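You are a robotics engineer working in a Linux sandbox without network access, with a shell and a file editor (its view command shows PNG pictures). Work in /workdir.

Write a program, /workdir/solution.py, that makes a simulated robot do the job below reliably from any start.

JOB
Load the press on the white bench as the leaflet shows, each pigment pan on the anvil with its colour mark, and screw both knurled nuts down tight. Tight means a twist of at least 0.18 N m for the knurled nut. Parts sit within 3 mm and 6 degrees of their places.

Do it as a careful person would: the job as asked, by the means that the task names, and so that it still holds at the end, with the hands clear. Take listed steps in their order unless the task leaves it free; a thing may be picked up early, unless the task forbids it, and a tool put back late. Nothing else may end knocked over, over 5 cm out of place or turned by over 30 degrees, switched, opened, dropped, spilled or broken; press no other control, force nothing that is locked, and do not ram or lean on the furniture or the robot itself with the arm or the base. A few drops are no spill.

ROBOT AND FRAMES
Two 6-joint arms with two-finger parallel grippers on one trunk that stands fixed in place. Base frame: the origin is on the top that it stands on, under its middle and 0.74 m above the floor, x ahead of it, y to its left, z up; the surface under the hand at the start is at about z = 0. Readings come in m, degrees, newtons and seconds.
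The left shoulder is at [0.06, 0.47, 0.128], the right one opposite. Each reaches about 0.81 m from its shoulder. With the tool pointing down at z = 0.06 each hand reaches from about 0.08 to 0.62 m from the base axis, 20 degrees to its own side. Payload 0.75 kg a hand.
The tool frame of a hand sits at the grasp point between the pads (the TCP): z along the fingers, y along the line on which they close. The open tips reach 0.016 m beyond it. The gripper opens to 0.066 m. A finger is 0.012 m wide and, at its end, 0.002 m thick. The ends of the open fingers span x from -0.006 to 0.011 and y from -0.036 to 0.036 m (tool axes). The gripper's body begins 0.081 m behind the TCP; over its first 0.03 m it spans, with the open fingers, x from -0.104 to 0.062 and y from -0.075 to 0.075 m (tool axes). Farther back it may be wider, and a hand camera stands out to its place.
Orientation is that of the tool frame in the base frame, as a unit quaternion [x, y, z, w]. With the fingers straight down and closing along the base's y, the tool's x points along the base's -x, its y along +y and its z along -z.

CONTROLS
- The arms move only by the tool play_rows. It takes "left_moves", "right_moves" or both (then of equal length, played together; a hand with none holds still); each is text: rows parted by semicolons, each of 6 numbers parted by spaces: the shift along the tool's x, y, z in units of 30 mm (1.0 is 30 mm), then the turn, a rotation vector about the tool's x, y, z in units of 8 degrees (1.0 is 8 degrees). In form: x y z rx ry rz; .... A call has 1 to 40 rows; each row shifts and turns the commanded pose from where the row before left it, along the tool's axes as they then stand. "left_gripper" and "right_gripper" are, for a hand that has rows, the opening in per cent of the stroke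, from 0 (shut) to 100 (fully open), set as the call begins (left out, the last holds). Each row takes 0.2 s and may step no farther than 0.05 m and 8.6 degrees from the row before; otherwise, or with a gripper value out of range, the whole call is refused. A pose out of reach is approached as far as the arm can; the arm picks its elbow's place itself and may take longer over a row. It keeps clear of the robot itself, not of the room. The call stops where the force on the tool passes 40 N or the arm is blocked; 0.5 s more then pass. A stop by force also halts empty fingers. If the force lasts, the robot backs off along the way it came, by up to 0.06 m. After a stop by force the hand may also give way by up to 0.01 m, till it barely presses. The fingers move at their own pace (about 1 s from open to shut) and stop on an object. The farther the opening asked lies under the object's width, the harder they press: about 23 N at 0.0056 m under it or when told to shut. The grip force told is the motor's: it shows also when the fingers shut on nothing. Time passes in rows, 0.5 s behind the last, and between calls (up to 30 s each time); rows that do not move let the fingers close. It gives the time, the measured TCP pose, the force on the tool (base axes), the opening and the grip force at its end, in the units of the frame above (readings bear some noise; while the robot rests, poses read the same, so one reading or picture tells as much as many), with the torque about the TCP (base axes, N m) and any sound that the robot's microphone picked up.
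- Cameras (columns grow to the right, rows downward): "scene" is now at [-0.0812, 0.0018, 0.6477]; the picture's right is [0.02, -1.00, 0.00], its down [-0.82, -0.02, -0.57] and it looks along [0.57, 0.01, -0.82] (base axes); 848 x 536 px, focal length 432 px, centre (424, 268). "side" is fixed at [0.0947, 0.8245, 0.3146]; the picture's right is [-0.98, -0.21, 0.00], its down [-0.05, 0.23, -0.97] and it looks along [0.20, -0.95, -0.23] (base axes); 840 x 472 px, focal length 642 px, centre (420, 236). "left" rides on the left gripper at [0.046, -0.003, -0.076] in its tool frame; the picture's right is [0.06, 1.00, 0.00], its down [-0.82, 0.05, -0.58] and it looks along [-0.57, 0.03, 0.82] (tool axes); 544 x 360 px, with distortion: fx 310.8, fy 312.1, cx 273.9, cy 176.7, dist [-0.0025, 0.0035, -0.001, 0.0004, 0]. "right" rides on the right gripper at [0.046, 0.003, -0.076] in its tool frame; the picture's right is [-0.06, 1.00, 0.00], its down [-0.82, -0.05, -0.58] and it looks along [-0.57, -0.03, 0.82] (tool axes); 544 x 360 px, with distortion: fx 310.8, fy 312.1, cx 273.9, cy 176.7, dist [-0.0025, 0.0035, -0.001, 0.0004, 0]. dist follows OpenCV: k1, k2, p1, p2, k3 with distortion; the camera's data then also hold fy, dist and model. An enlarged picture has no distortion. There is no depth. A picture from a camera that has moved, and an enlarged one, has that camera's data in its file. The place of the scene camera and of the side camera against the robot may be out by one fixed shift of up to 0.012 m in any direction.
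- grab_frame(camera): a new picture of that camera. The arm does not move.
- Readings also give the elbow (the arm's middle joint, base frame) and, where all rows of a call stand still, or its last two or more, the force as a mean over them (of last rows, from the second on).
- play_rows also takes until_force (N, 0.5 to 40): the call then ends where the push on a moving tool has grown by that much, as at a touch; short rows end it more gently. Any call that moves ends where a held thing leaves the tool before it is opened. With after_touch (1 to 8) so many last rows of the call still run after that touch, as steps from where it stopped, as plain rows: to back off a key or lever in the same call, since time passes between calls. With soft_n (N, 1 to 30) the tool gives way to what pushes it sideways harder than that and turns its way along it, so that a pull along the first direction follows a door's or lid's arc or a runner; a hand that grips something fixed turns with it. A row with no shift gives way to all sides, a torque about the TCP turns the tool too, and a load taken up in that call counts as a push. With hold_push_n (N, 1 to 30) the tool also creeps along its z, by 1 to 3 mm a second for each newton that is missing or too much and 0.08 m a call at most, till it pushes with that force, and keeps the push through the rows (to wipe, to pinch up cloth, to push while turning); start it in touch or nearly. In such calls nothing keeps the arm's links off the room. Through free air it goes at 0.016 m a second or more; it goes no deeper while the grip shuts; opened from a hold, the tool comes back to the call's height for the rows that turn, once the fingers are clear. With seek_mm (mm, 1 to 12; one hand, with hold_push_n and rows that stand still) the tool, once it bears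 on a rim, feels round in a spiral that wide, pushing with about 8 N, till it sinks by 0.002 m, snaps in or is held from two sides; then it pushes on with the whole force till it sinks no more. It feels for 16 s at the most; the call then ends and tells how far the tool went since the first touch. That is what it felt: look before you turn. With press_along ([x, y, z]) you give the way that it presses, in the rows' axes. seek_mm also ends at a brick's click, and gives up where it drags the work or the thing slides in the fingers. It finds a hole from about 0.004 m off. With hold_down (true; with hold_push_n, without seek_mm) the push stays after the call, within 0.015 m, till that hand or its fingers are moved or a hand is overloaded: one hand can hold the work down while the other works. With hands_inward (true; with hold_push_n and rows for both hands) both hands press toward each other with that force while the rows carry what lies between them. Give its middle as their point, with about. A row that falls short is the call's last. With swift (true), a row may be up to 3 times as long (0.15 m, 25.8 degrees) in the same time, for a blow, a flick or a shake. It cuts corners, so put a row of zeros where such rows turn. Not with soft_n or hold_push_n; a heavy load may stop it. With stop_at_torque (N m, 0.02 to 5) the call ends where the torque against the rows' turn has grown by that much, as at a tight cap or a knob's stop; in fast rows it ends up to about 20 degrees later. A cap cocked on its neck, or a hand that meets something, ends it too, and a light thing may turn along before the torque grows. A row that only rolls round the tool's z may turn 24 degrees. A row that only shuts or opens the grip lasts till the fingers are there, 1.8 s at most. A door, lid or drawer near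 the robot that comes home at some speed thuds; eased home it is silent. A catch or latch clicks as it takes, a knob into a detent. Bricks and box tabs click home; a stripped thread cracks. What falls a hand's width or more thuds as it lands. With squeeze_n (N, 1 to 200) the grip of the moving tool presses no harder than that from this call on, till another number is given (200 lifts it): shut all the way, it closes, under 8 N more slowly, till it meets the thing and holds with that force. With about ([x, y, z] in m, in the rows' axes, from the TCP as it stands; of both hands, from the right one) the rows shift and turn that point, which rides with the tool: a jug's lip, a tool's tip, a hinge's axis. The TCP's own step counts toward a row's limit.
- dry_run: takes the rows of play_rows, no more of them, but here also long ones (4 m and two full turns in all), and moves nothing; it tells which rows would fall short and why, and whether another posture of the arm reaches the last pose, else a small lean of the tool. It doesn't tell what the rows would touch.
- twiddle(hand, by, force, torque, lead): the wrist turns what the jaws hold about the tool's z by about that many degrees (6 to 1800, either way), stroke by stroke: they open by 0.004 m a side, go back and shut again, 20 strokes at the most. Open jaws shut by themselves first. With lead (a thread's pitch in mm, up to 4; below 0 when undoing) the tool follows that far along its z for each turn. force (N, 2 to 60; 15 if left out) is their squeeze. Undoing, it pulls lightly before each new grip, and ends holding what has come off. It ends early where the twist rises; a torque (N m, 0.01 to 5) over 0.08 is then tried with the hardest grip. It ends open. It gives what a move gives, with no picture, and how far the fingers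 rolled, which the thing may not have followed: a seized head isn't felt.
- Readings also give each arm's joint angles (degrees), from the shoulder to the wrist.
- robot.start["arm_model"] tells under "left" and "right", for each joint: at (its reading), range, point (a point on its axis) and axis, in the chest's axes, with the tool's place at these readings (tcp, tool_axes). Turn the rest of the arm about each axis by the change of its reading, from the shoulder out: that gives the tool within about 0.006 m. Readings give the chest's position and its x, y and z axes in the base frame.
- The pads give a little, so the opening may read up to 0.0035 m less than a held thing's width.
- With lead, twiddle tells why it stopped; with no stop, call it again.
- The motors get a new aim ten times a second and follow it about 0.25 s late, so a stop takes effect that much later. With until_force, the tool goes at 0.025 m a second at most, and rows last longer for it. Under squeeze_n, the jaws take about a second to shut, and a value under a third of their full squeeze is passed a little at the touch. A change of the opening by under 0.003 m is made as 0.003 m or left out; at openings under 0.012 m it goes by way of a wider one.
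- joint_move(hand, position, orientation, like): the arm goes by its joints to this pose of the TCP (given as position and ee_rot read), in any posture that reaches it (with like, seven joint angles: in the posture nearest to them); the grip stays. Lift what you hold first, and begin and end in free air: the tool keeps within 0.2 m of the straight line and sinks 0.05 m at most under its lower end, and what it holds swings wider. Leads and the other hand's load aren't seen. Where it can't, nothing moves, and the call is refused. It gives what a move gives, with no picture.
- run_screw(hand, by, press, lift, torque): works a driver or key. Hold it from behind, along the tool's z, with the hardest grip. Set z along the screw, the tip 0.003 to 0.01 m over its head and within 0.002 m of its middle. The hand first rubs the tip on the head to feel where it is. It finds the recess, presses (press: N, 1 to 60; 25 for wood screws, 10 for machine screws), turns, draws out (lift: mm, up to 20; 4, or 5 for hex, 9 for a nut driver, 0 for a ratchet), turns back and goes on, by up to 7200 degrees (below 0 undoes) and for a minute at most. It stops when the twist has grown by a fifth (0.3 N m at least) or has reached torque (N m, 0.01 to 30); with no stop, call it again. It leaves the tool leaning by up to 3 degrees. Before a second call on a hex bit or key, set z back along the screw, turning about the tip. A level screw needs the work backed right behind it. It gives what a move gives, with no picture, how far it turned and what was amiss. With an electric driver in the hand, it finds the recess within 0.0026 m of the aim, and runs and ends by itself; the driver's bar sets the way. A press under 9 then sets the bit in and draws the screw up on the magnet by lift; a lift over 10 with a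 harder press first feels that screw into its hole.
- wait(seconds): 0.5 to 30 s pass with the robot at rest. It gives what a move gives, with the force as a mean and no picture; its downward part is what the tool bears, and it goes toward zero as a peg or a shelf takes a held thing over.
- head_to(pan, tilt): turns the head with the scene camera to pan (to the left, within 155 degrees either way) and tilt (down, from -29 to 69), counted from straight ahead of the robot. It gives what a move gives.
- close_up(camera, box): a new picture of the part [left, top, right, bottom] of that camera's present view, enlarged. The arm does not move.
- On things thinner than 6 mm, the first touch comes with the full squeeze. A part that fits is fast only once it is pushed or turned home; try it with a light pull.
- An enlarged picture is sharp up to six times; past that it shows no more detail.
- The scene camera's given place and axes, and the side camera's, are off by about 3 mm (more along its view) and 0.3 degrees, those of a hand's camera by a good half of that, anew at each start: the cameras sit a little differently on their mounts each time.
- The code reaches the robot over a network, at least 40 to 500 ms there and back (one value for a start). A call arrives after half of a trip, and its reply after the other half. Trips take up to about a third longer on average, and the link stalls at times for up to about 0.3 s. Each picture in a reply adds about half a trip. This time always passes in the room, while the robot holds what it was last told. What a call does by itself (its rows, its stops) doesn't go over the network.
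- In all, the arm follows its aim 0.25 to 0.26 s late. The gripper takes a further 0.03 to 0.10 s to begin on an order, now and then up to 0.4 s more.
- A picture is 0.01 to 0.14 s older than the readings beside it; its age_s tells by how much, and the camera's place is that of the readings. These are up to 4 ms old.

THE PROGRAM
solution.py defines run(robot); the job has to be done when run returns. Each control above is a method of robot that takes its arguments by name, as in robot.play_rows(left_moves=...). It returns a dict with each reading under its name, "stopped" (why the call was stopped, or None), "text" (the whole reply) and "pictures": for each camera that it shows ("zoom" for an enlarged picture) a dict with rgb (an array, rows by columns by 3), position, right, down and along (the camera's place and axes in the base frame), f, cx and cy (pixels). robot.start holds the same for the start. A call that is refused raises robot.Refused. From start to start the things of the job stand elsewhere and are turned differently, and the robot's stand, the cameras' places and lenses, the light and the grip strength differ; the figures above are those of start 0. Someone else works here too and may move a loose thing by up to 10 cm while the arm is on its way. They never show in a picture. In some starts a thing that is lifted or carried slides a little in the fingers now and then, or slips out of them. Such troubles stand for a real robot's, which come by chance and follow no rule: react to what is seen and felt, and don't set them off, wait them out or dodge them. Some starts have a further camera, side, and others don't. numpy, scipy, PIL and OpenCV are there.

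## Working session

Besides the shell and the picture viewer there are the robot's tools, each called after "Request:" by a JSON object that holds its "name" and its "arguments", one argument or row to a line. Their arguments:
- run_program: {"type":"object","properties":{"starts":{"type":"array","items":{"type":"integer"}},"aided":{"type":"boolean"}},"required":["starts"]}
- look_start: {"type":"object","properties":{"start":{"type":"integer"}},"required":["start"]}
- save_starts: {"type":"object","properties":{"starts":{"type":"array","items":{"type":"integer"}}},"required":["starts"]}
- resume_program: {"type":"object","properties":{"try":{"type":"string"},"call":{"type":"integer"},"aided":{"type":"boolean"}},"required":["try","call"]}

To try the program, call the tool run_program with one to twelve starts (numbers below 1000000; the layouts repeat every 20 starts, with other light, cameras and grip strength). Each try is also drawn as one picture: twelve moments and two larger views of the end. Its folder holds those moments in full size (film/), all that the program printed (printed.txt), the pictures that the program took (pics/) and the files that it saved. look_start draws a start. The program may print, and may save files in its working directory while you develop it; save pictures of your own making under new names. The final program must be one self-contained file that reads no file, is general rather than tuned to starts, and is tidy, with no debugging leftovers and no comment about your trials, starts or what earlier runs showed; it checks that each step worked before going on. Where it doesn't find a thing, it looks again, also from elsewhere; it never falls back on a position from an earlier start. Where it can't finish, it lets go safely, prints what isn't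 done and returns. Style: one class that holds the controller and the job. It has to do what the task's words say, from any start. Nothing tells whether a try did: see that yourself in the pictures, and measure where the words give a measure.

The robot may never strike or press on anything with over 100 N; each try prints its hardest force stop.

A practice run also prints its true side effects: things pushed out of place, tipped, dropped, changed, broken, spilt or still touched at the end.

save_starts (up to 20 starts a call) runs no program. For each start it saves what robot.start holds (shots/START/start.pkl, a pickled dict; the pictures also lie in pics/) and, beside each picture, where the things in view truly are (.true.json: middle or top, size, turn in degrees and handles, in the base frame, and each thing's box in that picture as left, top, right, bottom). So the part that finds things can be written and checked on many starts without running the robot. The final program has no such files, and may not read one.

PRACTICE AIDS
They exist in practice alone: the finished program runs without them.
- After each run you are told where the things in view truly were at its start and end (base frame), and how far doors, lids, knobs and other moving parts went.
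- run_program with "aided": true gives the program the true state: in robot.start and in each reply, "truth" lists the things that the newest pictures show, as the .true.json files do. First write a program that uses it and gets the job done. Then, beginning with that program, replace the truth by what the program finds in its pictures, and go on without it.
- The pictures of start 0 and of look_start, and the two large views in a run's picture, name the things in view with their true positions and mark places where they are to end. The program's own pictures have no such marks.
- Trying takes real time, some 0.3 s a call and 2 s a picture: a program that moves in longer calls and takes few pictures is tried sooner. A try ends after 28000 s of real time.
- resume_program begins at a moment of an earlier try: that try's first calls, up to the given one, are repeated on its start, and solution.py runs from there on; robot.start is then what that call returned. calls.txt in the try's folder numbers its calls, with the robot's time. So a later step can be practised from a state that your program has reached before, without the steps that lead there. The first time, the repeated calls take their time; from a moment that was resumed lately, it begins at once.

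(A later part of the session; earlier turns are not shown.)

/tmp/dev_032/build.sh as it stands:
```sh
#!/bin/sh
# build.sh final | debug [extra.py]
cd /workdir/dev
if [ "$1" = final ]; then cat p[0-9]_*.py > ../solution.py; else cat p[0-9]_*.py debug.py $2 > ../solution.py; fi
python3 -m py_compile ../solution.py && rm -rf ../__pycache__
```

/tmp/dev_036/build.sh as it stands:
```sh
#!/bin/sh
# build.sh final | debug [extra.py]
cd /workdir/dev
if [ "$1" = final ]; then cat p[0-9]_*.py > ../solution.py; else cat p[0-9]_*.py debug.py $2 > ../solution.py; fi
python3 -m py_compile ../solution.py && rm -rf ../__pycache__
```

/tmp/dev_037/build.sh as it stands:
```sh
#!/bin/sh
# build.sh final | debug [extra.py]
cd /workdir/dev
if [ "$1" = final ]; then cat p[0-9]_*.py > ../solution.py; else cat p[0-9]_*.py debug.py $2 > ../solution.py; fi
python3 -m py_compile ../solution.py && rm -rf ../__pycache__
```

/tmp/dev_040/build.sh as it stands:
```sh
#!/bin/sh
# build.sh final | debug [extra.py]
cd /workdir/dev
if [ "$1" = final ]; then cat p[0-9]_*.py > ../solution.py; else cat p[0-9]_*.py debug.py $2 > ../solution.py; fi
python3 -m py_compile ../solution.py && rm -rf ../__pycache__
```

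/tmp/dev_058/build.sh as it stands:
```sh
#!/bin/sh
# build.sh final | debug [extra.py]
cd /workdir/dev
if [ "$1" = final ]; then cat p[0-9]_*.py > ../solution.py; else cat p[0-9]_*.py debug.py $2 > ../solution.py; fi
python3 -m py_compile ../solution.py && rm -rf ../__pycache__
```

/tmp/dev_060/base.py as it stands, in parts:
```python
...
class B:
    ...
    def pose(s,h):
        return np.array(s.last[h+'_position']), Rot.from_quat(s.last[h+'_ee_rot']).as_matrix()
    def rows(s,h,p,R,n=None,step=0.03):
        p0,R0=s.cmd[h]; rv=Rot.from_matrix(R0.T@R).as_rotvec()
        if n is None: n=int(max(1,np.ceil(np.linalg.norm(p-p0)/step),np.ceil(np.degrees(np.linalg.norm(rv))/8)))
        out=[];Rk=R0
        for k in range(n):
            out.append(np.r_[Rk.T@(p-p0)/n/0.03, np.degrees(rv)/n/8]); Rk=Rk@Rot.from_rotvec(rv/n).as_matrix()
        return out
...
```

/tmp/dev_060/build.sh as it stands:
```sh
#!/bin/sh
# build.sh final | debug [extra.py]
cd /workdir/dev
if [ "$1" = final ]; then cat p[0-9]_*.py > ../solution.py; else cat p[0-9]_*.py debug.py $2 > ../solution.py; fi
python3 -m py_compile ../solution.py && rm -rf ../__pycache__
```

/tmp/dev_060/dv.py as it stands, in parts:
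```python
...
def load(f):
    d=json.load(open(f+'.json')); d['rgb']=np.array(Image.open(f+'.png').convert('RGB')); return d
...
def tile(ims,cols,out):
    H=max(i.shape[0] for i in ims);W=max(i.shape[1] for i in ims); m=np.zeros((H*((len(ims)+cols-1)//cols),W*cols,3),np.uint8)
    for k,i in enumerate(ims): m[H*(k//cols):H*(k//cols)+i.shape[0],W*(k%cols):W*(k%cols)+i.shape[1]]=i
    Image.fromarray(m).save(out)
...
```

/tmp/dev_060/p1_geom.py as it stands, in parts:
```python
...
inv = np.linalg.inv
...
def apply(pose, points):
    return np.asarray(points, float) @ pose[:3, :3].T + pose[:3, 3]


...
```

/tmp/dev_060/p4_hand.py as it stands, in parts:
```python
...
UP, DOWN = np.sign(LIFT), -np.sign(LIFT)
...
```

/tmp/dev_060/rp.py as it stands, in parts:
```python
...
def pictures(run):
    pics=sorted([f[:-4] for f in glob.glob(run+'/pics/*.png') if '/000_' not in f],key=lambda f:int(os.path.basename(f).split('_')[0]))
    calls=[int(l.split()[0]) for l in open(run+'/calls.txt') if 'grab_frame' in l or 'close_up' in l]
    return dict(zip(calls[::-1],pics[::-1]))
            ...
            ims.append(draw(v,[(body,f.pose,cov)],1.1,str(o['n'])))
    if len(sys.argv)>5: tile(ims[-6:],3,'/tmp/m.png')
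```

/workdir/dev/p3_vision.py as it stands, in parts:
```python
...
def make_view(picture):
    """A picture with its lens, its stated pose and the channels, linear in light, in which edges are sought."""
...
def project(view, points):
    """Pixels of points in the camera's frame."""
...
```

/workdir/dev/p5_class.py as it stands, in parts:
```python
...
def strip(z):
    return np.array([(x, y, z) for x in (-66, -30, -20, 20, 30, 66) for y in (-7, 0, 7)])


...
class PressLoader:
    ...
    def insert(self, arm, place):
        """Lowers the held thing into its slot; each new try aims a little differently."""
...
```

Request:
{"name": "run_program", "arguments": {
  "starts": [20,21,22,23,24,25,26,27]
}}

```text
start 20: the program ran to its end; ended at 11984 s after 3800 calls; force stops 0; side effects: none; picture: runs/063_start20/film.png
truly, at the start (base frame, m): three pan press middle [0.297, -0.035, 0.046], turned 151.0 degrees; pan of loose green pigment middle [0.248, 0.177, 0.015], turned -97.0 degrees; die collar middle [0.345, 0.31, 0.015], turned -97.0 degrees; pressing tile middle [0.424, 0.3, 0.014], turned -97.0 degrees; brass plunger middle [0.27, -0.265, 0.021], turned -89.0 degrees; pan of loose purple pigment middle [0.265, 0.32, 0.015], turned -97.0 degrees; die collar middle [0.336, 0.238, 0.015], turned -97.0 degrees; pressing tile middle [0.415, 0.229, 0.014], turned -97.0 degrees; brass plunger middle [0.272, -0.325, 0.021], turned -89.0 degrees; pan of loose orange pigment middle [0.257, 0.248, 0.015], turned -97.0 degrees; die collar middle [0.327, 0.167, 0.015], turned -97.0 degrees; pressing tile middle [0.407, 0.157, 0.014], turned -97.0 degrees; brass plunger middle [0.273, -0.385, 0.021], turned -89.0 degrees; guide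 plate middle [0.389, -0.322, 0.022], turned -89.0 degrees; pressure bar middle [0.457, -0.321, 0.018], turned -89.0 degrees; knurled nut middle [0.324, -0.284, 0.012], turned -89.0 degrees
truly, at the end (base frame, m): three pan press middle [0.297, -0.035, 0.046], turned 151.0 degrees; pan of loose green pigment middle [0.289, -0.002, 0.016], turned 171.0 degrees; die collar middle [0.284, 0.092, 0.019], turned -114.0 degrees; pressing tile middle [0.256, -0.011, 0.029], turned -112.0 degrees; brass plunger middle [0.255, -0.012, 0.049], turned -38.0 degrees; pan of loose purple pigment middle [0.296, -0.036, 0.024], turned -65.0 degrees; die collar middle [0.297, -0.036, 0.025], turned -97.0 degrees; pressing tile middle [0.383, 0.181, 0.008], turned -100.0 degrees; brass plunger middle [0.297, -0.036, 0.049], turned -111.0 degrees; pan of loose orange pigment middle [0.255, -0.011, 0.024], turned -54.0 degrees; die collar middle [0.255, -0.011, 0.025], turned -76.0 degrees; pressing tile middle [0.297, -0.037, 0.029], turned -127.0 degrees; brass plunger middle [0.299, -0.085, 0.015], turned -93.0 degrees; guide plate middle [0.341, -0.29, 0.017], turned -73.0 degrees; pressure bar middle [0.457, -0.321, 0.018], turned -89.0 degrees; knurled nut middle [0.324, -0.284, 0.012], turned -89.0 degrees
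Not finished (a guide plate is not to be found). Still to do: guide plate, pressure bar, knurled nut, tightening, knurled nut, tightening, tightening

start 21: the program ran to its end; ended at 3465 s after 1297 calls; force stops 1, the hardest at 43 N; side effects: none; picture: runs/063_start21/film.png
truly, at the start (base frame, m): three pan press middle [0.287, -0.091, 0.046], turned -18.0 degrees; pan of loose green pigment middle [0.208, 0.081, 0.015], turned -82.0 degrees; die collar middle [0.269, 0.234, 0.015], turned -82.0 degrees; pressing tile middle [0.348, 0.244, 0.014], turned -82.0 degrees; brass plunger middle [0.208, -0.362, 0.021], turned -85.0 degrees; pan of loose purple pigment middle [0.19, 0.223, 0.015], turned -82.0 degrees; die collar middle [0.278, 0.162, 0.015], turned -82.0 degrees; pressing tile middle [0.358, 0.173, 0.014], turned -82.0 degrees; brass plunger middle [0.213, -0.421, 0.021], turned -85.0 degrees; pan of loose orange pigment middle [0.199, 0.152, 0.015], turned -82.0 degrees; die collar middle [0.288, 0.091, 0.015], turned -82.0 degrees; pressing tile middle [0.367, 0.102, 0.014], turned -82.0 degrees; brass plunger middle [0.218, -0.481, 0.021], turned -85.0 degrees; guide plate middle [0.33, -0.411, 0.022], turned -85.0 degrees; pressure bar middle [0.397, -0.405, 0.018], turned -85.0 degrees; knurled nut middle [0.262, -0.377, 0.012], turned -85.0 degrees
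truly, at the end (base frame, m): three pan press middle [0.287, -0.091, 0.046], turned -18.0 degrees; pan of loose green pigment middle [0.312, -0.026, 0.002], turned -100.0 degrees; die collar middle [0.334, -0.106, 0.025], turned 147.0 degrees; pressing tile middle [0.334, -0.105, 0.029], turned -53.0 degrees; brass plunger middle [0.243, -0.077, 0.045], turned 81.0 degrees; pan of loose purple pigment middle [0.288, -0.091, 0.024], turned -36.0 degrees; die collar middle [0.288, -0.091, 0.025], turned -68.0 degrees; pressing tile middle [0.288, -0.091, 0.029], turned -116.0 degrees; brass plunger middle [0.288, -0.092, 0.049], turned 114.0 degrees; pan of loose orange pigment middle [0.333, -0.106, 0.024], turned 149.0 degrees; die collar middle [0.242, -0.077, 0.025], turned -57.0 degrees; pressing tile middle [0.241, -0.077, 0.025], turned 87.0 degrees; brass plunger middle [0.334, -0.106, 0.049], turned 133.0 degrees; guide plate middle [0.288, -0.091, 0.057], turned 162.0 degrees; pressure bar middle [0.288, -0.091, 0.071], turned 162.0 degrees; knurled nut middle [0.205, -0.065, 0.091], turned -61.0 degrees
The press is loaded and both nuts are tight.

start 22: the program ran to its end; ended at 6485 s after 2580 calls; force stops 0; side effects: none; picture: runs/063_start22/film.png
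truly, at the start (base frame, m): three pan press middle [0.31, 0.037, 0.046], turned -107.0 degrees; pan of loose green pigment middle [0.222, 0.252, 0.015], turned -90.0 degrees; die collar middle [0.302, 0.395, 0.015], turned -90.0 degrees; pressing tile middle [0.382, 0.395, 0.014], turned -90.0 degrees; brass plunger middle [0.215, -0.234, 0.021], turned -90.0 degrees; pan of loose purple pigment middle [0.222, 0.396, 0.015], turned -90.0 degrees; die collar middle [0.302, 0.323, 0.015], turned -90.0 degrees; pressing tile middle [0.382, 0.323, 0.014], turned -90.0 degrees; brass plunger middle [0.215, -0.294, 0.021], turned -90.0 degrees; pan of loose orange pigment middle [0.222, 0.324, 0.015], turned -90.0 degrees; die collar middle [0.302, 0.251, 0.015], turned -90.0 degrees; pressing tile middle [0.382, 0.251, 0.014], turned -90.0 degrees; brass plunger middle [0.215, -0.354, 0.021], turned -90.0 degrees; guide plate middle [0.332, -0.294, 0.022], turned -90.0 degrees; pressure bar middle [0.4, -0.294, 0.018], turned -90.0 degrees; knurled nut middle [0.268, -0.254, 0.012], turned -90.0 degrees
truly, at the end (base frame, m): three pan press middle [0.31, 0.037, 0.046], turned -107.0 degrees; pan of loose green pigment middle [0.325, 0.083, 0.024], turned -147.0 degrees; die collar middle [0.296, -0.009, 0.025], turned 178.0 degrees; pressing tile middle [0.382, 0.393, 0.014], turned -90.0 degrees; brass plunger middle [0.325, 0.082, 0.049], turned 131.0 degrees; pan of loose purple pigment middle [0.334, 0.038, 0.02], turned -31.0 degrees; die collar middle [0.296, 0.262, 0.015], turned -102.0 degrees; pressing tile middle [0.295, -0.009, 0.029], turned 157.0 degrees; brass plunger middle [0.225, -0.197, 0.014], turned -96.0 degrees; pan of loose orange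 pigment middle [0.296, -0.009, 0.024], turned 70.0 degrees; die collar middle [0.325, 0.082, 0.025], turned -144.0 degrees; pressing tile middle [0.325, 0.083, 0.029], turned -89.0 degrees; brass plunger middle [0.297, -0.009, 0.049], turned -48.0 degrees; guide plate middle [0.311, 0.037, 0.057], turned -107.0 degrees; pressure bar middle [0.311, 0.037, 0.071], turned -107.0 degrees; knurled nut middle [0.335, 0.119, 0.091], turned 124.0 degrees
The press is loaded and both nuts are tight.

start 23: the program ran to its end; ended at 3399 s after 1448 calls; force stops 0; side effects: none; picture: runs/063_start23/film.png
truly, at the start (base frame, m): three pan press middle [0.279, 0.058, 0.046], turned -147.0 degrees; pan of loose green pigment middle [0.212, 0.257, 0.015], turned -97.0 degrees; die collar middle [0.308, 0.391, 0.015], turned -97.0 degrees; pressing tile middle [0.387, 0.382, 0.014], turned -97.0 degrees; brass plunger middle [0.221, -0.198, 0.021], turned -93.0 degrees; pan of loose purple pigment middle [0.228, 0.4, 0.015], turned -97.0 degrees; die collar middle [0.299, 0.32, 0.015], turned -97.0 degrees; pressing tile middle [0.379, 0.31, 0.014], turned -97.0 degrees; brass plunger middle [0.218, -0.258, 0.021], turned -93.0 degrees; pan of loose orange pigment middle [0.22, 0.329, 0.015], turned -97.0 degrees; die collar middle [0.291, 0.248, 0.015], turned -97.0 degrees; pressing tile middle [0.371, 0.239, 0.014], turned -97.0 degrees; brass plunger middle [0.215, -0.318, 0.021], turned -93.0 degrees; guide plate middle [0.335, -0.264, 0.022], turned -93.0 degrees; pressure bar middle [0.403, -0.268, 0.018], turned -93.0 degrees; knurled nut middle [0.273, -0.221, 0.012], turned -93.0 degrees
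truly, at the end (base frame, m): three pan press middle [0.279, 0.058, 0.046], turned -147.0 degrees; pan of loose green pigment middle [0.32, 0.085, 0.024], turned -49.0 degrees; die collar middle [0.238, 0.03, 0.027], turned 79.0 degrees; pressing tile middle [0.387, 0.382, 0.014], turned -97.0 degrees; brass plunger middle [0.319, 0.084, 0.049], turned -124.0 degrees; pan of loose purple pigment middle [0.28, 0.057, 0.024], turned -56.0 degrees; die collar middle [0.28, 0.057, 0.025], turned 151.0 degrees; pressing tile middle [0.28, 0.057, 0.029], turned -33.0 degrees; brass plunger middle [0.28, 0.057, 0.049], turned 177.0 degrees; pan of loose orange pigment middle [0.249, 0.055, 0.016], turned 139.0 degrees; die collar middle [0.319, 0.084, 0.025], turned -12.0 degrees; pressing tile middle [0.32, 0.084, 0.029], turned 46.0 degrees; brass plunger middle [0.215, -0.318, 0.021], turned -93.0 degrees; guide plate middle [0.279, 0.057, 0.057], turned -147.0 degrees; pressure bar middle [0.28, 0.058, 0.071], turned -147.0 degrees; knurled nut middle [0.351, 0.104, 0.091], turned -92.0 degrees
The press is loaded and both nuts are tight.

start 24: the program ran to its end; ended at 5531 s after 2403 calls; force stops 0; side effects: none; picture: runs/063_start24/film.png
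truly, at the start (base frame, m): three pan press middle [0.22, -0.041, 0.046], turned 144.0 degrees; pan of loose green pigment middle [0.269, 0.169, 0.015], turned -92.0 degrees; die collar middle [0.354, 0.31, 0.015], turned -92.0 degrees; pressing tile middle [0.434, 0.308, 0.014], turned -92.0 degrees; brass plunger middle [0.262, -0.247, 0.021], turned -92.0 degrees; pan of loose purple pigment middle [0.274, 0.313, 0.015], turned -92.0 degrees; die collar middle [0.351, 0.238, 0.015], turned -92.0 degrees; pressing tile middle [0.431, 0.236, 0.014], turned -92.0 degrees; brass plunger middle [0.259, -0.307, 0.021], turned -92.0 degrees; pan of loose orange pigment middle [0.271, 0.241, 0.015], turned -92.0 degrees; die collar middle [0.349, 0.166, 0.015], turned -92.0 degrees; pressing tile middle [0.429, 0.164, 0.014], turned -92.0 degrees; brass plunger middle [0.257, -0.367, 0.021], turned -92.0 degrees; guide plate middle [0.376, -0.312, 0.022], turned -92.0 degrees; pressure bar middle [0.444, -0.315, 0.018], turned -92.0 degrees; knurled nut middle [0.314, -0.269, 0.012], turned -92.0 degrees
truly, at the end (base frame, m): three pan press middle [0.22, -0.041, 0.046], turned 144.0 degrees; pan of loose green pigment middle [0.349, -0.038, 0.002], turned 57.0 degrees; die collar middle [0.241, 0.037, 0.011], turned -87.0 degrees; pressing tile middle [0.183, -0.013, 0.029], turned -43.0 degrees; brass plunger middle [0.221, -0.041, 0.049], turned -35.0 degrees; pan of loose purple pigment middle [0.219, -0.04, 0.024], turned 47.0 degrees; die collar middle [0.22, -0.041, 0.025], turned -98.0 degrees; pressing tile middle [0.221, -0.041, 0.029], turned -123.0 degrees; brass plunger middle [0.04, -0.05, 0.01], turned 124.0 degrees; pan of loose orange pigment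 middle [0.182, -0.012, 0.024], turned -81.0 degrees; die collar middle [0.182, -0.012, 0.025], turned -83.0 degrees; pressing tile middle [0.338, -0.046, 0.007], turned -161.0 degrees; brass plunger middle [0.182, -0.012, 0.049], turned 33.0 degrees; guide plate middle [0.22, -0.04, 0.057], turned -36.0 degrees; pressure bar middle [0.221, -0.041, 0.071], turned -36.0 degrees; knurled nut middle [0.29, -0.092, 0.091], turned -132.0 degrees
The press is loaded and both nuts are tight.

start 25: the program ran to its end; ended at 3607 s after 1465 calls; force stops 1, the hardest at 45 N; side effects: none; picture: runs/063_start25/film.png
truly, at the start (base frame, m): three pan press middle [0.22, 0.0, 0.046], turned -17.0 degrees; pan of loose green pigment middle [0.266, 0.186, 0.015], turned -88.0 degrees; die collar middle [0.342, 0.332, 0.015], turned -88.0 degrees; pressing tile middle [0.422, 0.335, 0.014], turned -88.0 degrees; brass plunger middle [0.262, -0.19, 0.021], turned -90.0 degrees; pan of loose purple pigment middle [0.262, 0.33, 0.015], turned -88.0 degrees; die collar middle [0.344, 0.26, 0.015], turned -88.0 degrees; pressing tile middle [0.424, 0.263, 0.014], turned -88.0 degrees; brass plunger middle [0.262, -0.25, 0.021], turned -90.0 degrees; pan of loose orange pigment middle [0.264, 0.258, 0.015], turned -88.0 degrees; die collar middle [0.346, 0.188, 0.015], turned -88.0 degrees; pressing tile middle [0.426, 0.191, 0.014], turned -88.0 degrees; brass plunger middle [0.262, -0.31, 0.021], turned -90.0 degrees; guide plate middle [0.379, -0.25, 0.022], turned -90.0 degrees; pressure bar middle [0.447, -0.25, 0.018], turned -90.0 degrees; knurled nut middle [0.315, -0.21, 0.012], turned -90.0 degrees
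truly, at the end (base frame, m): 
The press is loaded and both nuts are tight.

start 26: the program ran to its end; ended at 2354 s after 1147 calls; force stops 0; side effects: none; picture: runs/063_start26/film.png
truly, at the start (base frame, m): three pan press middle [0.24, -0.006, 0.046], turned -162.0 degrees; pan of loose green pigment middle [0.263, 0.164, 0.015], turned -82.0 degrees; die collar middle [0.323, 0.318, 0.015], turned -82.0 degrees; pressing tile middle [0.402, 0.329, 0.014], turned -82.0 degrees; brass plunger middle [0.265, -0.248, 0.021], turned -94.0 degrees; pan of loose purple pigment middle [0.243, 0.307, 0.015], turned -82.0 degrees; die collar middle [0.333, 0.246, 0.015], turned -82.0 degrees; pressing tile middle [0.412, 0.258, 0.014], turned -82.0 degrees; brass plunger middle [0.261, -0.308, 0.021], turned -94.0 degrees; pan of loose orange pigment middle [0.253, 0.235, 0.015], turned -82.0 degrees; die collar middle [0.343, 0.175, 0.015], turned -82.0 degrees; pressing tile middle [0.422, 0.186, 0.014], turned -82.0 degrees; brass plunger middle [0.257, -0.367, 0.021], turned -94.0 degrees; guide plate middle [0.378, -0.315, 0.022], turned -94.0 degrees; pressure bar middle [0.445, -0.319, 0.018], turned -94.0 degrees; knurled nut middle [0.316, -0.271, 0.012], turned -94.0 degrees
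truly, at the end (base frame, m): three pan press middle [0.24, -0.006, 0.046], turned -162.0 degrees; pan of loose green pigment middle [0.278, -0.024, 0.016], turned -14.0 degrees; die collar middle [0.194, -0.02, 0.025], turned 123.0 degrees; pressing tile middle [0.193, -0.019, 0.029], turned -168.0 degrees; brass plunger middle [0.286, 0.008, 0.045], turned -48.0 degrees; pan of loose purple pigment middle [0.239, -0.005, 0.024], turned -84.0 degrees; die collar middle [0.24, -0.005, 0.025], turned 5.0 degrees; pressing tile middle [0.239, -0.005, 0.029], turned -123.0 degrees; brass plunger middle [0.24, -0.006, 0.049], turned -135.0 degrees; pan of loose orange pigment middle [0.193, -0.019, 0.024], turned 129.0 degrees; die collar middle [0.285, 0.008, 0.025], turned 34.0 degrees; pressing tile middle [0.286, 0.008, 0.025], turned -9.0 degrees; brass plunger middle [0.194, -0.021, 0.049], turned -169.0 degrees; guide plate middle [0.241, -0.006, 0.057], turned -162.0 degrees; pressure bar middle [0.241, -0.005, 0.071], turned -162.0 degrees; knurled nut middle [0.322, 0.02, 0.091], turned -156.0 degrees
The press is loaded and both nuts are tight.

start 27: the program ran to its end; ended at 6498 s after 2375 calls; force stops 0; side effects: none; picture: runs/063_start27/film.png
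truly, at the start (base frame, m): three pan press middle [0.337, 0.082, 0.046], turned 126.0 degrees; pan of loose green pigment middle [0.279, 0.285, 0.015], turned -88.0 degrees; die collar middle [0.353, 0.432, 0.015], turned -88.0 degrees; pressing tile middle [0.433, 0.435, 0.014], turned -88.0 degrees; brass plunger middle [0.264, -0.155, 0.021], turned -87.0 degrees; pan of loose purple pigment middle [0.273, 0.428, 0.015], turned -88.0 degrees; die collar middle [0.356, 0.36, 0.015], turned -88.0 degrees; pressing tile middle [0.436, 0.363, 0.014], turned -88.0 degrees; brass plunger middle [0.267, -0.215, 0.021], turned -87.0 degrees; pan of loose orange pigment middle [0.276, 0.357, 0.015], turned -88.0 degrees; die collar middle [0.359, 0.288, 0.015], turned -88.0 degrees; pressing tile middle [0.439, 0.291, 0.014], turned -88.0 degrees; brass plunger middle [0.271, -0.275, 0.021], turned -87.0 degrees; guide plate middle [0.384, -0.208, 0.022], turned -87.0 degrees; pressure bar middle [0.452, -0.204, 0.018], turned -87.0 degrees; knurled nut middle [0.318, -0.172, 0.012], turned -87.0 degrees
truly, at the end (base frame, m): three pan press middle [0.337, 0.082, 0.046], turned 126.0 degrees; pan of loose green pigment middle [0.366, 0.043, 0.024], turned -101.0 degrees; die collar middle [0.309, 0.12, 0.025], turned -81.0 degrees; pressing tile middle [0.309, 0.119, 0.03], turned -63.0 degrees; brass plunger middle [0.365, 0.043, 0.049], turned 172.0 degrees; pan of loose purple pigment middle [0.337, 0.082, 0.024], turned -91.0 degrees; die collar middle [0.338, 0.082, 0.025], turned -76.0 degrees; pressing tile middle [0.339, 0.082, 0.03], turned 146.0 degrees; brass plunger middle [0.424, -0.052, 0.014], turned 149.0 degrees; pan of loose orange pigment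 middle [0.309, 0.12, 0.024], turned -95.0 degrees; die collar middle [0.366, 0.043, 0.025], turned -7.0 degrees; pressing tile middle [0.366, 0.044, 0.029], turned -79.0 degrees; brass plunger middle [0.146, 0.004, 0.017], turned -29.0 degrees; guide plate middle [0.337, 0.081, 0.057], turned 126.0 degrees; pressure bar middle [0.337, 0.081, 0.071], turned -54.0 degrees; knurled nut middle [0.36, 0.041, 0.084], turned -106.0 degrees
The press is loaded and both nuts are tight.
```

```bash
cd /workdir/dev; sh build.sh debug; cat > /tmp/ds.py <<'EOF'
import re,glob,sys
tot={}
for d in sorted(glob.glob('/workdir/runs/063_*')):
    print(d[-7:])
    cur=None;rows=[]
    for l in open(d+'/log.txt'):
        n=int(l.split('/')[0])
        if ' STEP ' in l:
            cur=dict(n=n,step=' '.join(l.split()[2:]),drop=None,sb=0,gave=None,lies=None);rows.append(cur)
        elif cur is None: continue
        elif 'NOTE drop' in l: cur['drop']=re.sub(r'[ .]+',' ',l.split('NOTE drop')[1].strip())
        elif 'SETBACK' in l: cur['sb']+=1
        elif 'GAVE UP' in l: cur['gave']=l.split('GAVE UP')[1].strip()
        elif 'NOTE lies' in l and not cur['lies']: cur['lies']=re.sub(r'[ .]+',' ',l.split('NOTE lies')[1].strip())
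    for r in rows:
        if r['drop']:
            k=r['step'].split()[0]; t=tot.setdefault(k,[0,0]); t[0]+=1; t[1]+=bool(r['gave'])
        if r['gave'] or r['sb']>3: print('  ',r['n'],r['drop'],'|',r['lies'],'|',r['sb'],r['gave'] or '')
print(tot)
EOF
python3 /tmp/ds.py
```

```text
start20
   14 pan [322 -47 110 ] on press [-35 -7 ] | None | 16 a pan is not to be found
   2060 plate [ 362 -288 126 ] on press [-185 184 ] | None | 16 a guide plate is not to be found
start21
   640 plunger [ 250 -240 127 ] on press [ 10 -150 ] | plunger [ 291 -264 14 ] tilt 107 on press [ 57 -160 ] False | 6 
   946 bar [ 271 -147 116 ] on press [ 2 -55 ] | bar [ 271 -147 2 ] tilt 7 on press [ 2 -55 ] False | 4 
start22
   80 pan [308 28 119 ] on press [ 1 -2 ] | None | 16 the pan is not in sight
   1820 tile [361 170 136 ] on press [-153 3 ] | tile [361 188 9 ] tilt 0 on press [-169 -3 ] True | 8 
   2042 plunger [280 -71 135 ] on press [100 -4 ] | plunger [ 217 -185 16 ] tilt 110 on press [229 -31 ] False | 5 
start23
   309 collar [239 34 139 ] on press [46 0 ] | collar [ 402 -120 20 ] tilt 89 on press [ -6 218 ] False | 2 the collar is not in sight
   1005 plunger [248 -74 137 ] on press [98 95 ] | plunger [261 -2 18 ] tilt 108 on press [48 43 ] False | 5 
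start24
   14 pan [250 -51 114 ] on press [-37 -7 ] | pan [266 -51 12 ] tilt 69 on press [-47 -20 ] False | 16 a pan is not to be found
start25
   14 pan [222 114 131 ] on press [-29 106 ] | pan [226 144 0 ] tilt 0 on press [-33 136 ] True UPTURNED | 10 
   844 plunger [188 -20 138 ] on press [-20 -33 ] | plunger [180 -48 15 ] tilt 107 on press [-19 -62 ] False | 14 
start26
start27
   623 plunger [308 8 138 ] on press [-40 71 ] | plunger [356 -50 17 ] tilt 107 on press [-114 66 ] False | 16 the right hand is held up
   864 plunger [357 -36 115 ] on press [-102 54 ] | plunger [360 -34 15 ] tilt 107 on press [-103 51 ] False | 15 the plunger has slipped out of the fingers
   1320 nut [366 41 117 ] on press [-46 4 ] | None | 6 
   1564 None | nut [424 -67 -4 ] tilt 16 on press [-167 20 ] False | 16 the knurled nut is not in sight
{'pan': [24, 3], 'collar': [21, 1], 'tile': [20, 0], 'plunger': [20, 2], 'plate': [8, 1], 'bar': [7, 0], 'nut': [13, 0]}
```

```bash
cd /workdir/dev; for s in 20 22 24; do echo == $s; grep -h "STEP\|SETBACK\|NOTE\|PLAN\|SEATED" ../runs/063_start$s/log.txt | cut -c1-110 | awk '/NOTE drop/{d++} d>=1' | head -$([ $s = 22 ] && echo 30 || echo 14) | tail -14; done; for s in 21 26; do echo == $s;  grep -h "SETBACK\|NOTE\|SEATED" ../runs/063_start$s/log.txt | cut -c1-110 | grep -v "adopt\|slipped\|found" | head -18; done
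```

```text
== 20
35/89 NOTE drop pan [322. -47. 110.] on press [-35.  -7.]
45/100 SETBACK the pan is not in sight
151/346 NOTE found []
151/346 SETBACK a pan is not to be found
257/602 NOTE found []
257/602 SETBACK a pan is not to be found
363/846 NOTE found []
363/846 SETBACK a pan is not to be found
469/1092 NOTE found []
469/1092 SETBACK a pan is not to be found
575/1358 NOTE found []
575/1358 SETBACK a pan is not to be found
681/1615 NOTE found []
681/1615 SETBACK a pan is not to be found
== 22
265/653 SETBACK the pan is not in sight
369/925 NOTE adopt pan 0.22 
369/925 NOTE found [('pan', [344, -225, 13], 0)]
372/931 SETBACK the pan is not in sight
478/1219 NOTE found []
478/1219 SETBACK a pan is not to be found
584/1518 NOTE found []
584/1518 SETBACK a pan is not to be found
679/1766 NOTE adopt pan 0.35 
679/1766 NOTE found [('pan', [220, 244, 13], 0)]
682/1773 SETBACK the pan is not in sight
783/2037 NOTE adopt pan 0.13 
783/2037 NOTE found [('pan', [344, -226, 13], 0)]
786/2045 SETBACK the pan is not in sight
== 24
31/82 NOTE drop pan [250. -51. 114.] on press [-37.  -7.]
41/95 SETBACK the pan is not in sight
147/342 NOTE found []
147/342 SETBACK a pan is not to be found
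253/598 NOTE found []
253/598 SETBACK a pan is not to be found
359/848 NOTE found []
359/848 SETBACK a pan is not to be found
465/1098 NOTE found []
465/1098 SETBACK a pan is not to be found
571/1364 NOTE found []
571/1364 SETBACK a pan is not to be found
677/1619 NOTE found []
677/1619 SETBACK a pan is not to be found
== 21
32/97 NOTE drop pan [253. -84. 120.] on press [-35.   0.]
42/114 SETBACK the pan is not in sight
52/139 NOTE lies pan [271. -99.  20.] tilt 28 on press [-13.  -8.] False 
78/203 SEATED pan True [ 0.1  0.7 -0.2] tilt 0.2
91/245 NOTE drop pan [191. 223.  71.] on press [-189.  273.]
106/272 NOTE lies pan [192. 223.  13.] tilt 0 on press [-188.  272.] True 
132/333 SEATED pan True [ 0.5 -0.4 -0.5] tilt 0.3
142/370 NOTE drop pan [243.  37. 135.] on press [-82. 110.]
157/402 NOTE lies pan [243.  36.   6.] tilt 0 on press [-81. 110.] True 
192/492 SEATED pan True [ 0.7  0.  -0. ] tilt 0.2
204/534 NOTE drop collar [218. -62. 144.] on press [-74.   9.]
226/586 NOTE lies collar [266. -15.  -1.] tilt 0 on press [-43.  69.] True 
261/669 SEATED collar True [-0.1  0.  -0.8] tilt 0.3
275/714 NOTE drop collar [282. -94.  71.] on press [-4. -2.]
282/724 SEATED collar True [ 0.6  0.4 -0.6] tilt 1.0
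291/752 NOTE drop collar [266. 236. 120.] on press [-120.  307.]
306/792 NOTE lies collar [267. 235.   3.] tilt 0 on press [-119.  308.] True 
367/945 SEATED collar True [ 0.5  0.3 -0.7] tilt 0.2
== 26
34/84 NOTE drop pan [282.  12.  65.] on press [-51.  -1.]
41/92 SEATED pan False [-2.6 -1.4  0.5] tilt 0.3
65/136 SEATED pan True [-0.4  0.2  0.3] tilt 0.7
77/166 NOTE drop pan [233.  -8. 125.] on press [3. 2.]
84/175 SEATED pan False [2.8 3.2 0.3] tilt 0.7
112/229 SEATED pan True [0.1 1.  0. ] tilt 0.2
122/255 NOTE drop pan [246. 236.  98.] on press [ -84. -225.]
137/277 NOTE lies pan [247. 237.  16.] tilt 0 on press [ -85. -226.] True 
166/328 SEATED pan True [0.5 0.2 0.2] tilt 0.5
175/353 NOTE drop collar [290.  40. 141.] on press [-67. -26.]
185/364 SETBACK the collar is not in sight
229/489 NOTE lies collar [400.  74.  21.] tilt 90 on press [-182.  -25.] False 
283/610 SEATED collar True [ 0.6 -0.8 -0.6] tilt 0.1
294/637 NOTE drop collar [327. 251. 122.] on press [-165. -215.]
309/665 NOTE lies collar [328. 253.   4.] tilt 0 on press [-167. -217.] True 
342/723 SEATED collar True [ 0.4  0.7 -0.6] tilt 0.6
351/747 NOTE drop collar [279. 226. 131.] on press [-111. -207.]
366/775 NOTE lies collar [280. 223.   5.] tilt 0 on press [-111. -203.] True 
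```

```bash
cd /workdir/dev; cat > /tmp/v.py <<'EOF'
import sys; sys.path.insert(0,'/workdir/dev')
import os; os.chdir('/workdir/dev')
from rp import *
ims=[]
for run,n,P0 in (('063_start20',45,(297,-35)),('063_start22',100,(310,37)),('063_start24',41,(220,-41)),('063_start21',204,(287,-91)),('063_start26',185,(240,-6)),('063_start23',335,(279,58))):
    P=pictures('../runs/'+run)
    ks=[k for k in sorted(P) if k>n and 'zoom' in P[k]]
    for k in ks:
        v=make_view(load(P[k]))
        if v.pose[2,3]>500:
            u=project(v,apply(inv(v.pose),np.array([[*P0,20.]])))[0]
            if (u>60).all() and (u<v.size-60).all():
                h=int(v.focal[0]*0.2); x,y=u.astype(int)
                im=np.pad(v.rgb.astype(np.uint8),((h,h),(h,h),(0,0)))[y:y+2*h,x:x+2*h]
                im=cv2.resize(im,(500,500),interpolation=cv2.INTER_CUBIC); cv2.putText(im,'%s %d f%.0f'%(run,k,v.focal[0]),(3,14),0,0.5,(255,255,0),1); ims.append(im); break
tile(ims,3,'/tmp/m.png')
EOF
python3 /tmp/v.py
```

```text
(no output)
```

View /tmp/m.png

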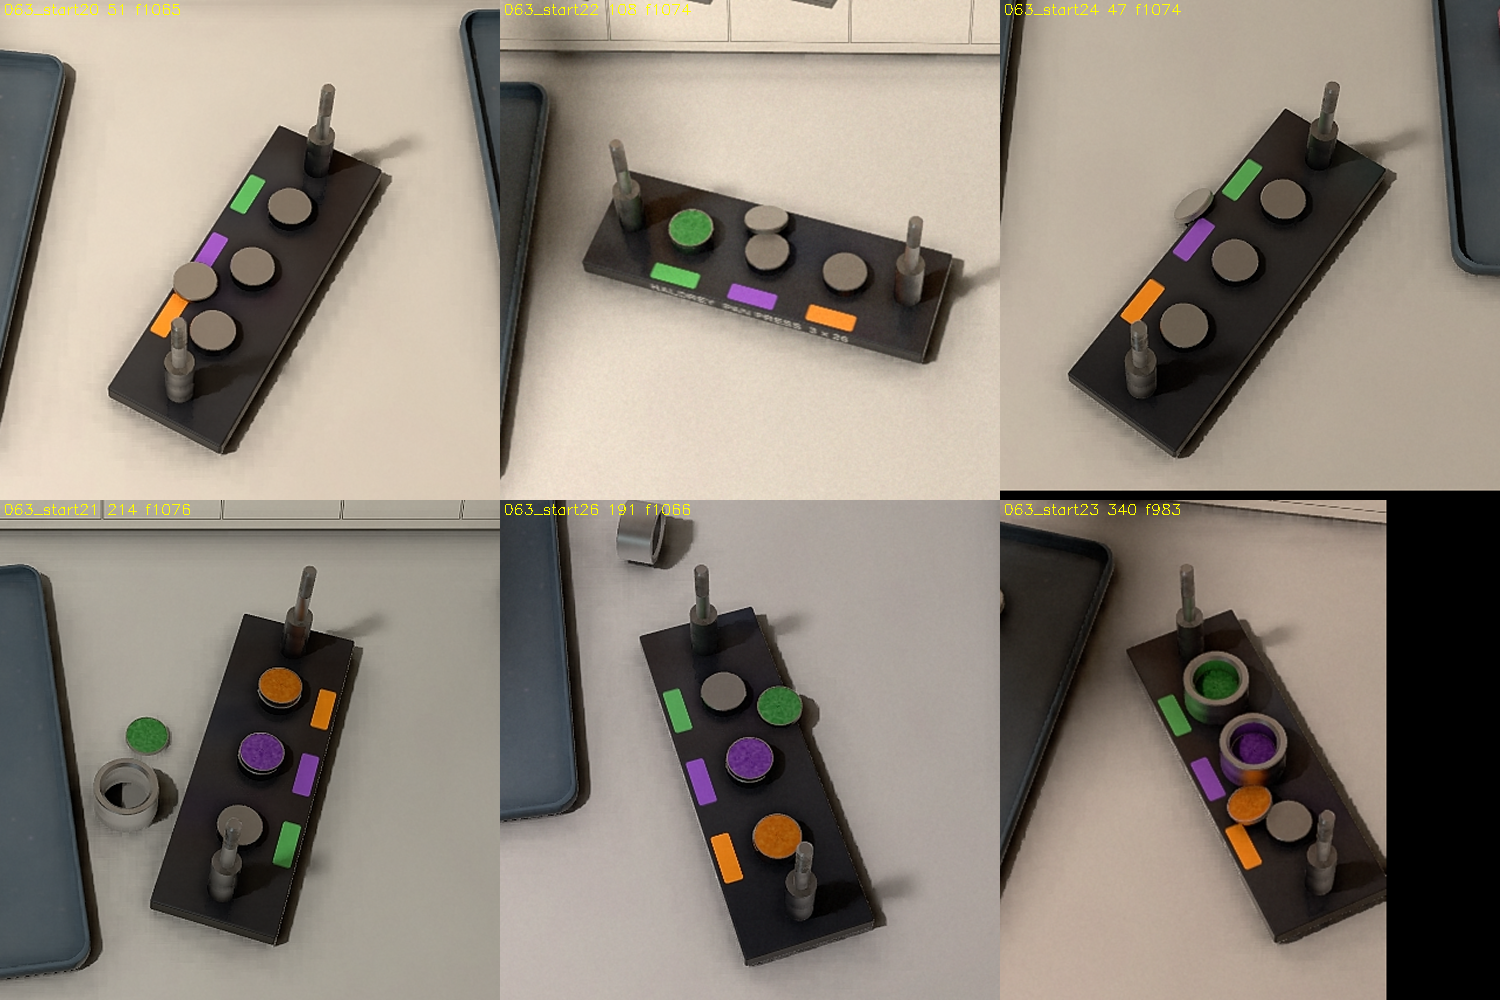

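```bash
cd /workdir/dev; f() { echo "== $1"; awk -F/ -v a=$2 -v b=$3 '$1>=a && $1<=b' ../runs/063_start$1/log.txt | grep "SETBACK\|NOTE [dl]\|PLAN\|SEATED\|!!" | sed 's/ \+/ /g' | cut -c1-112 | head -$4; }; f 27 623 864 22; f 27 864 1200 16; f 25 844 1300 30; grep -h -B4 "!!.*force\|!!.*N" ../runs/063_start2[15]/log.txt | grep -v "left the tool" | sed 's/ \+/ /g' | cut -c1-150 | head -14
```

```text
== 27
623/1382 SEATED plunger True [-0.7 0.4 0. ] tilt 0.2
623/1382 PLAN plunger 0.0 right cost 3.5 lean 24 rest None 0.5s
633/1415 NOTE drop plunger [308. 8. 138.] on press [-40. 71.]
634/1416 !! play_rows None {'heard': 'thud'}
637/1422 SETBACK the plunger has slipped out of the fingers
671/1534 NOTE lies plunger [356. -50. 17.] tilt 107 on press [-114. 66.] False 
671/1534 PLAN plunger 0.0 right cost 14.4 lean 72 rest [150. 0.] 3.8s
678/1560 SETBACK the right hand is held up
682/1568 NOTE lies plunger [356. -50. 15.] tilt 107 on press [-115. 65.] False 
682/1568 PLAN plunger 0.0 right cost 29.1 lean 72 rest [150. 0.] 4.8s
689/1593 SETBACK the right hand is held up
693/1602 NOTE lies plunger [356. -49. 15.] tilt 107 on press [-113. 65.] False 
693/1602 PLAN plunger 0.0 right cost 43.8 lean 72 rest [150. 0.] 5.8s
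700/1627 SETBACK the right hand is held up
704/1636 NOTE lies plunger [356. -49. 15.] tilt 107 on press [-114. 65.] False 
704/1636 PLAN plunger 0.0 right cost 57.9 lean 72 rest [150. 0.] 5.1s
710/1658 SETBACK the right hand is held up
714/1667 NOTE lies plunger [355. -49. 15.] tilt 107 on press [-113. 65.] False 
714/1667 PLAN plunger 0.0 right cost 75.4 lean 72 rest [150. 0.] 6.0s
720/1689 SETBACK the right hand is held up
724/1698 NOTE lies plunger [355. -49. 15.] tilt 107 on press [-113. 65.] False 
724/1698 PLAN plunger 0.0 right cost 91.4 lean 72 rest [150. 0.] 3.9s
== 27
867/2122 NOTE lies plunger [360. -34. 15.] tilt 107 on press [-103. 51.] False 
867/2122 PLAN plunger 48.0 right cost 21.2 lean -72 rest [150. 0.] 5.4s
876/2152 SETBACK the right hand is held up
880/2161 NOTE lies plunger [360. -34. 15.] tilt 107 on press [-103. 51.] False 
880/2161 PLAN plunger 48.0 right cost 40.1 lean -72 rest [150. 0.] 3.1s
888/2189 SETBACK the right hand is held up
892/2197 NOTE lies plunger [360. -34. 14.] tilt 107 on press [-103. 51.] False 
892/2197 PLAN plunger 48.0 right cost 59.4 lean -72 rest [150. 0.] 5.8s
900/2225 SETBACK the right hand is held up
904/2234 NOTE lies plunger [360. -34. 15.] tilt 107 on press [-103. 51.] False 
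904/2234 PLAN plunger 48.0 right cost 77.4 lean -72 rest [150. 0.] 2.5s
912/2261 SETBACK the right hand is held up
916/2270 NOTE lies plunger [359. -34. 14.] tilt 107 on press [-102. 51.] False 
916/2270 PLAN plunger 48.0 right cost 96.4 lean -72 rest [150. 0.] 2.2s
925/2300 SETBACK the right hand is held up
929/2309 NOTE lies plunger [359. -34. 14.] tilt 107 on press [-102. 51.] False 
== 25
844/2132 SEATED tile True [-0.4 0.8 0.8] tilt 0.2
844/2132 PLAN plunger -48.0 right cost 0.4 lean 0 rest None 0.1s
854/2164 NOTE drop plunger [188. -20. 138.] on press [-20. -33.]
855/2166 !! play_rows None {'heard': 'thud'}
858/2171 SETBACK the plunger has slipped out of the fingers
870/2202 NOTE lies plunger [180. -48. 15.] tilt 107 on press [-19. -62.] False 
870/2202 PLAN plunger -48.0 right cost 10.8 lean -72 rest [ 130. -100.] 3.1s
878/2226 SETBACK the right hand is held up
882/2233 NOTE lies plunger [181. -48. 13.] tilt 106 on press [-18. -62.] False 
882/2233 PLAN plunger -48.0 right cost 22.6 lean -72 rest [ 130. -100.] 3.0s
889/2256 SETBACK the right hand is held up
893/2263 NOTE lies plunger [181. -48. 14.] tilt 106 on press [-19. -62.] False 
893/2263 PLAN plunger -48.0 right cost 35.4 lean -64 rest [ 130. -100.] 1.4s
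901/2287 SETBACK the right hand is held up
905/2295 NOTE lies plunger [180. -47. 13.] tilt 106 on press [-19. -61.] False 
905/2295 PLAN plunger -48.0 right cost 49.9 lean -64 rest [ 130. -100.] 2.2s
913/2321 SETBACK the right hand is held up
917/2328 NOTE lies plunger [178. -46. 13.] tilt 106 on press [-21. -61.] False 
917/2328 PLAN plunger -48.0 right cost 62.7 lean -64 rest [ 130. -100.] 1.8s
926/2357 SETBACK the right hand is held up
930/2364 NOTE lies plunger [176. -46. 13.] tilt 105 on press [-23. -62.] False 
930/2364 PLAN plunger -48.0 right cost 66.0 lean -64 rest [ 130. -100.] 7.6s
938/2391 SETBACK the right hand is held up
942/2399 NOTE lies plunger [175. -46. 13.] tilt 105 on press [-25. -62.] False 
942/2399 PLAN plunger -48.0 right cost 69.0 lean -64 rest [ 130. -100.] 6.2s
950/2426 SETBACK the right hand is held up
954/2433 NOTE lies plunger [174. -46. 13.] tilt 105 on press [-26. -62.] False 
954/2433 PLAN plunger -48.0 right cost 75.8 lean -64 rest [ 130. -100.] 3.2s
962/2459 SETBACK the right hand is held up
966/2467 NOTE lies plunger [173. -45. 13.] tilt 105 on press [-27. -61.] False 
32/97 see pan NO 0.06/32/160 [ 45.2 -70.4 53.9 -8.4 20.9 1.5] sd [1.4 1.1 2.2 0.5 0.6 3. ]
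32/97 err [ 2.1 -5.9 -3.4 -1.3 -0.6 3.2]
32/97 settle 3 2.5
32/97 NOTE drop pan [253. -84. 120.] on press [-35. 0.]
33/101 !! play_rows None {'heard': 'thud'}
--
141/367 mv 5 z64.9 miss [ 0.5 -0.8 -8.9 -0.3 0.2 0.1] bias [-0.7 -0.9 -3.2 -0.2 0.3 0.1] F [ 0.7 0.4 -6.8] w24.4 post [41. 57. -7.]
141/367 sight
141/367 travel
142/370 NOTE drop pan [243. 37. 135.] on press [-82. 110.]
143/372 !! play_rows None {'heard': 'thud'}
--
290/750 mv 5 z68.1 miss [ 1. -2.3 2.1 0.1 -0. -0.4] bias [-0.1 2. 1.1 0.4 -0.2 0.1] F [-0.1 -0.4 -8.7] w36.4 post [110. 59. 1.]
290/750 put_down
```

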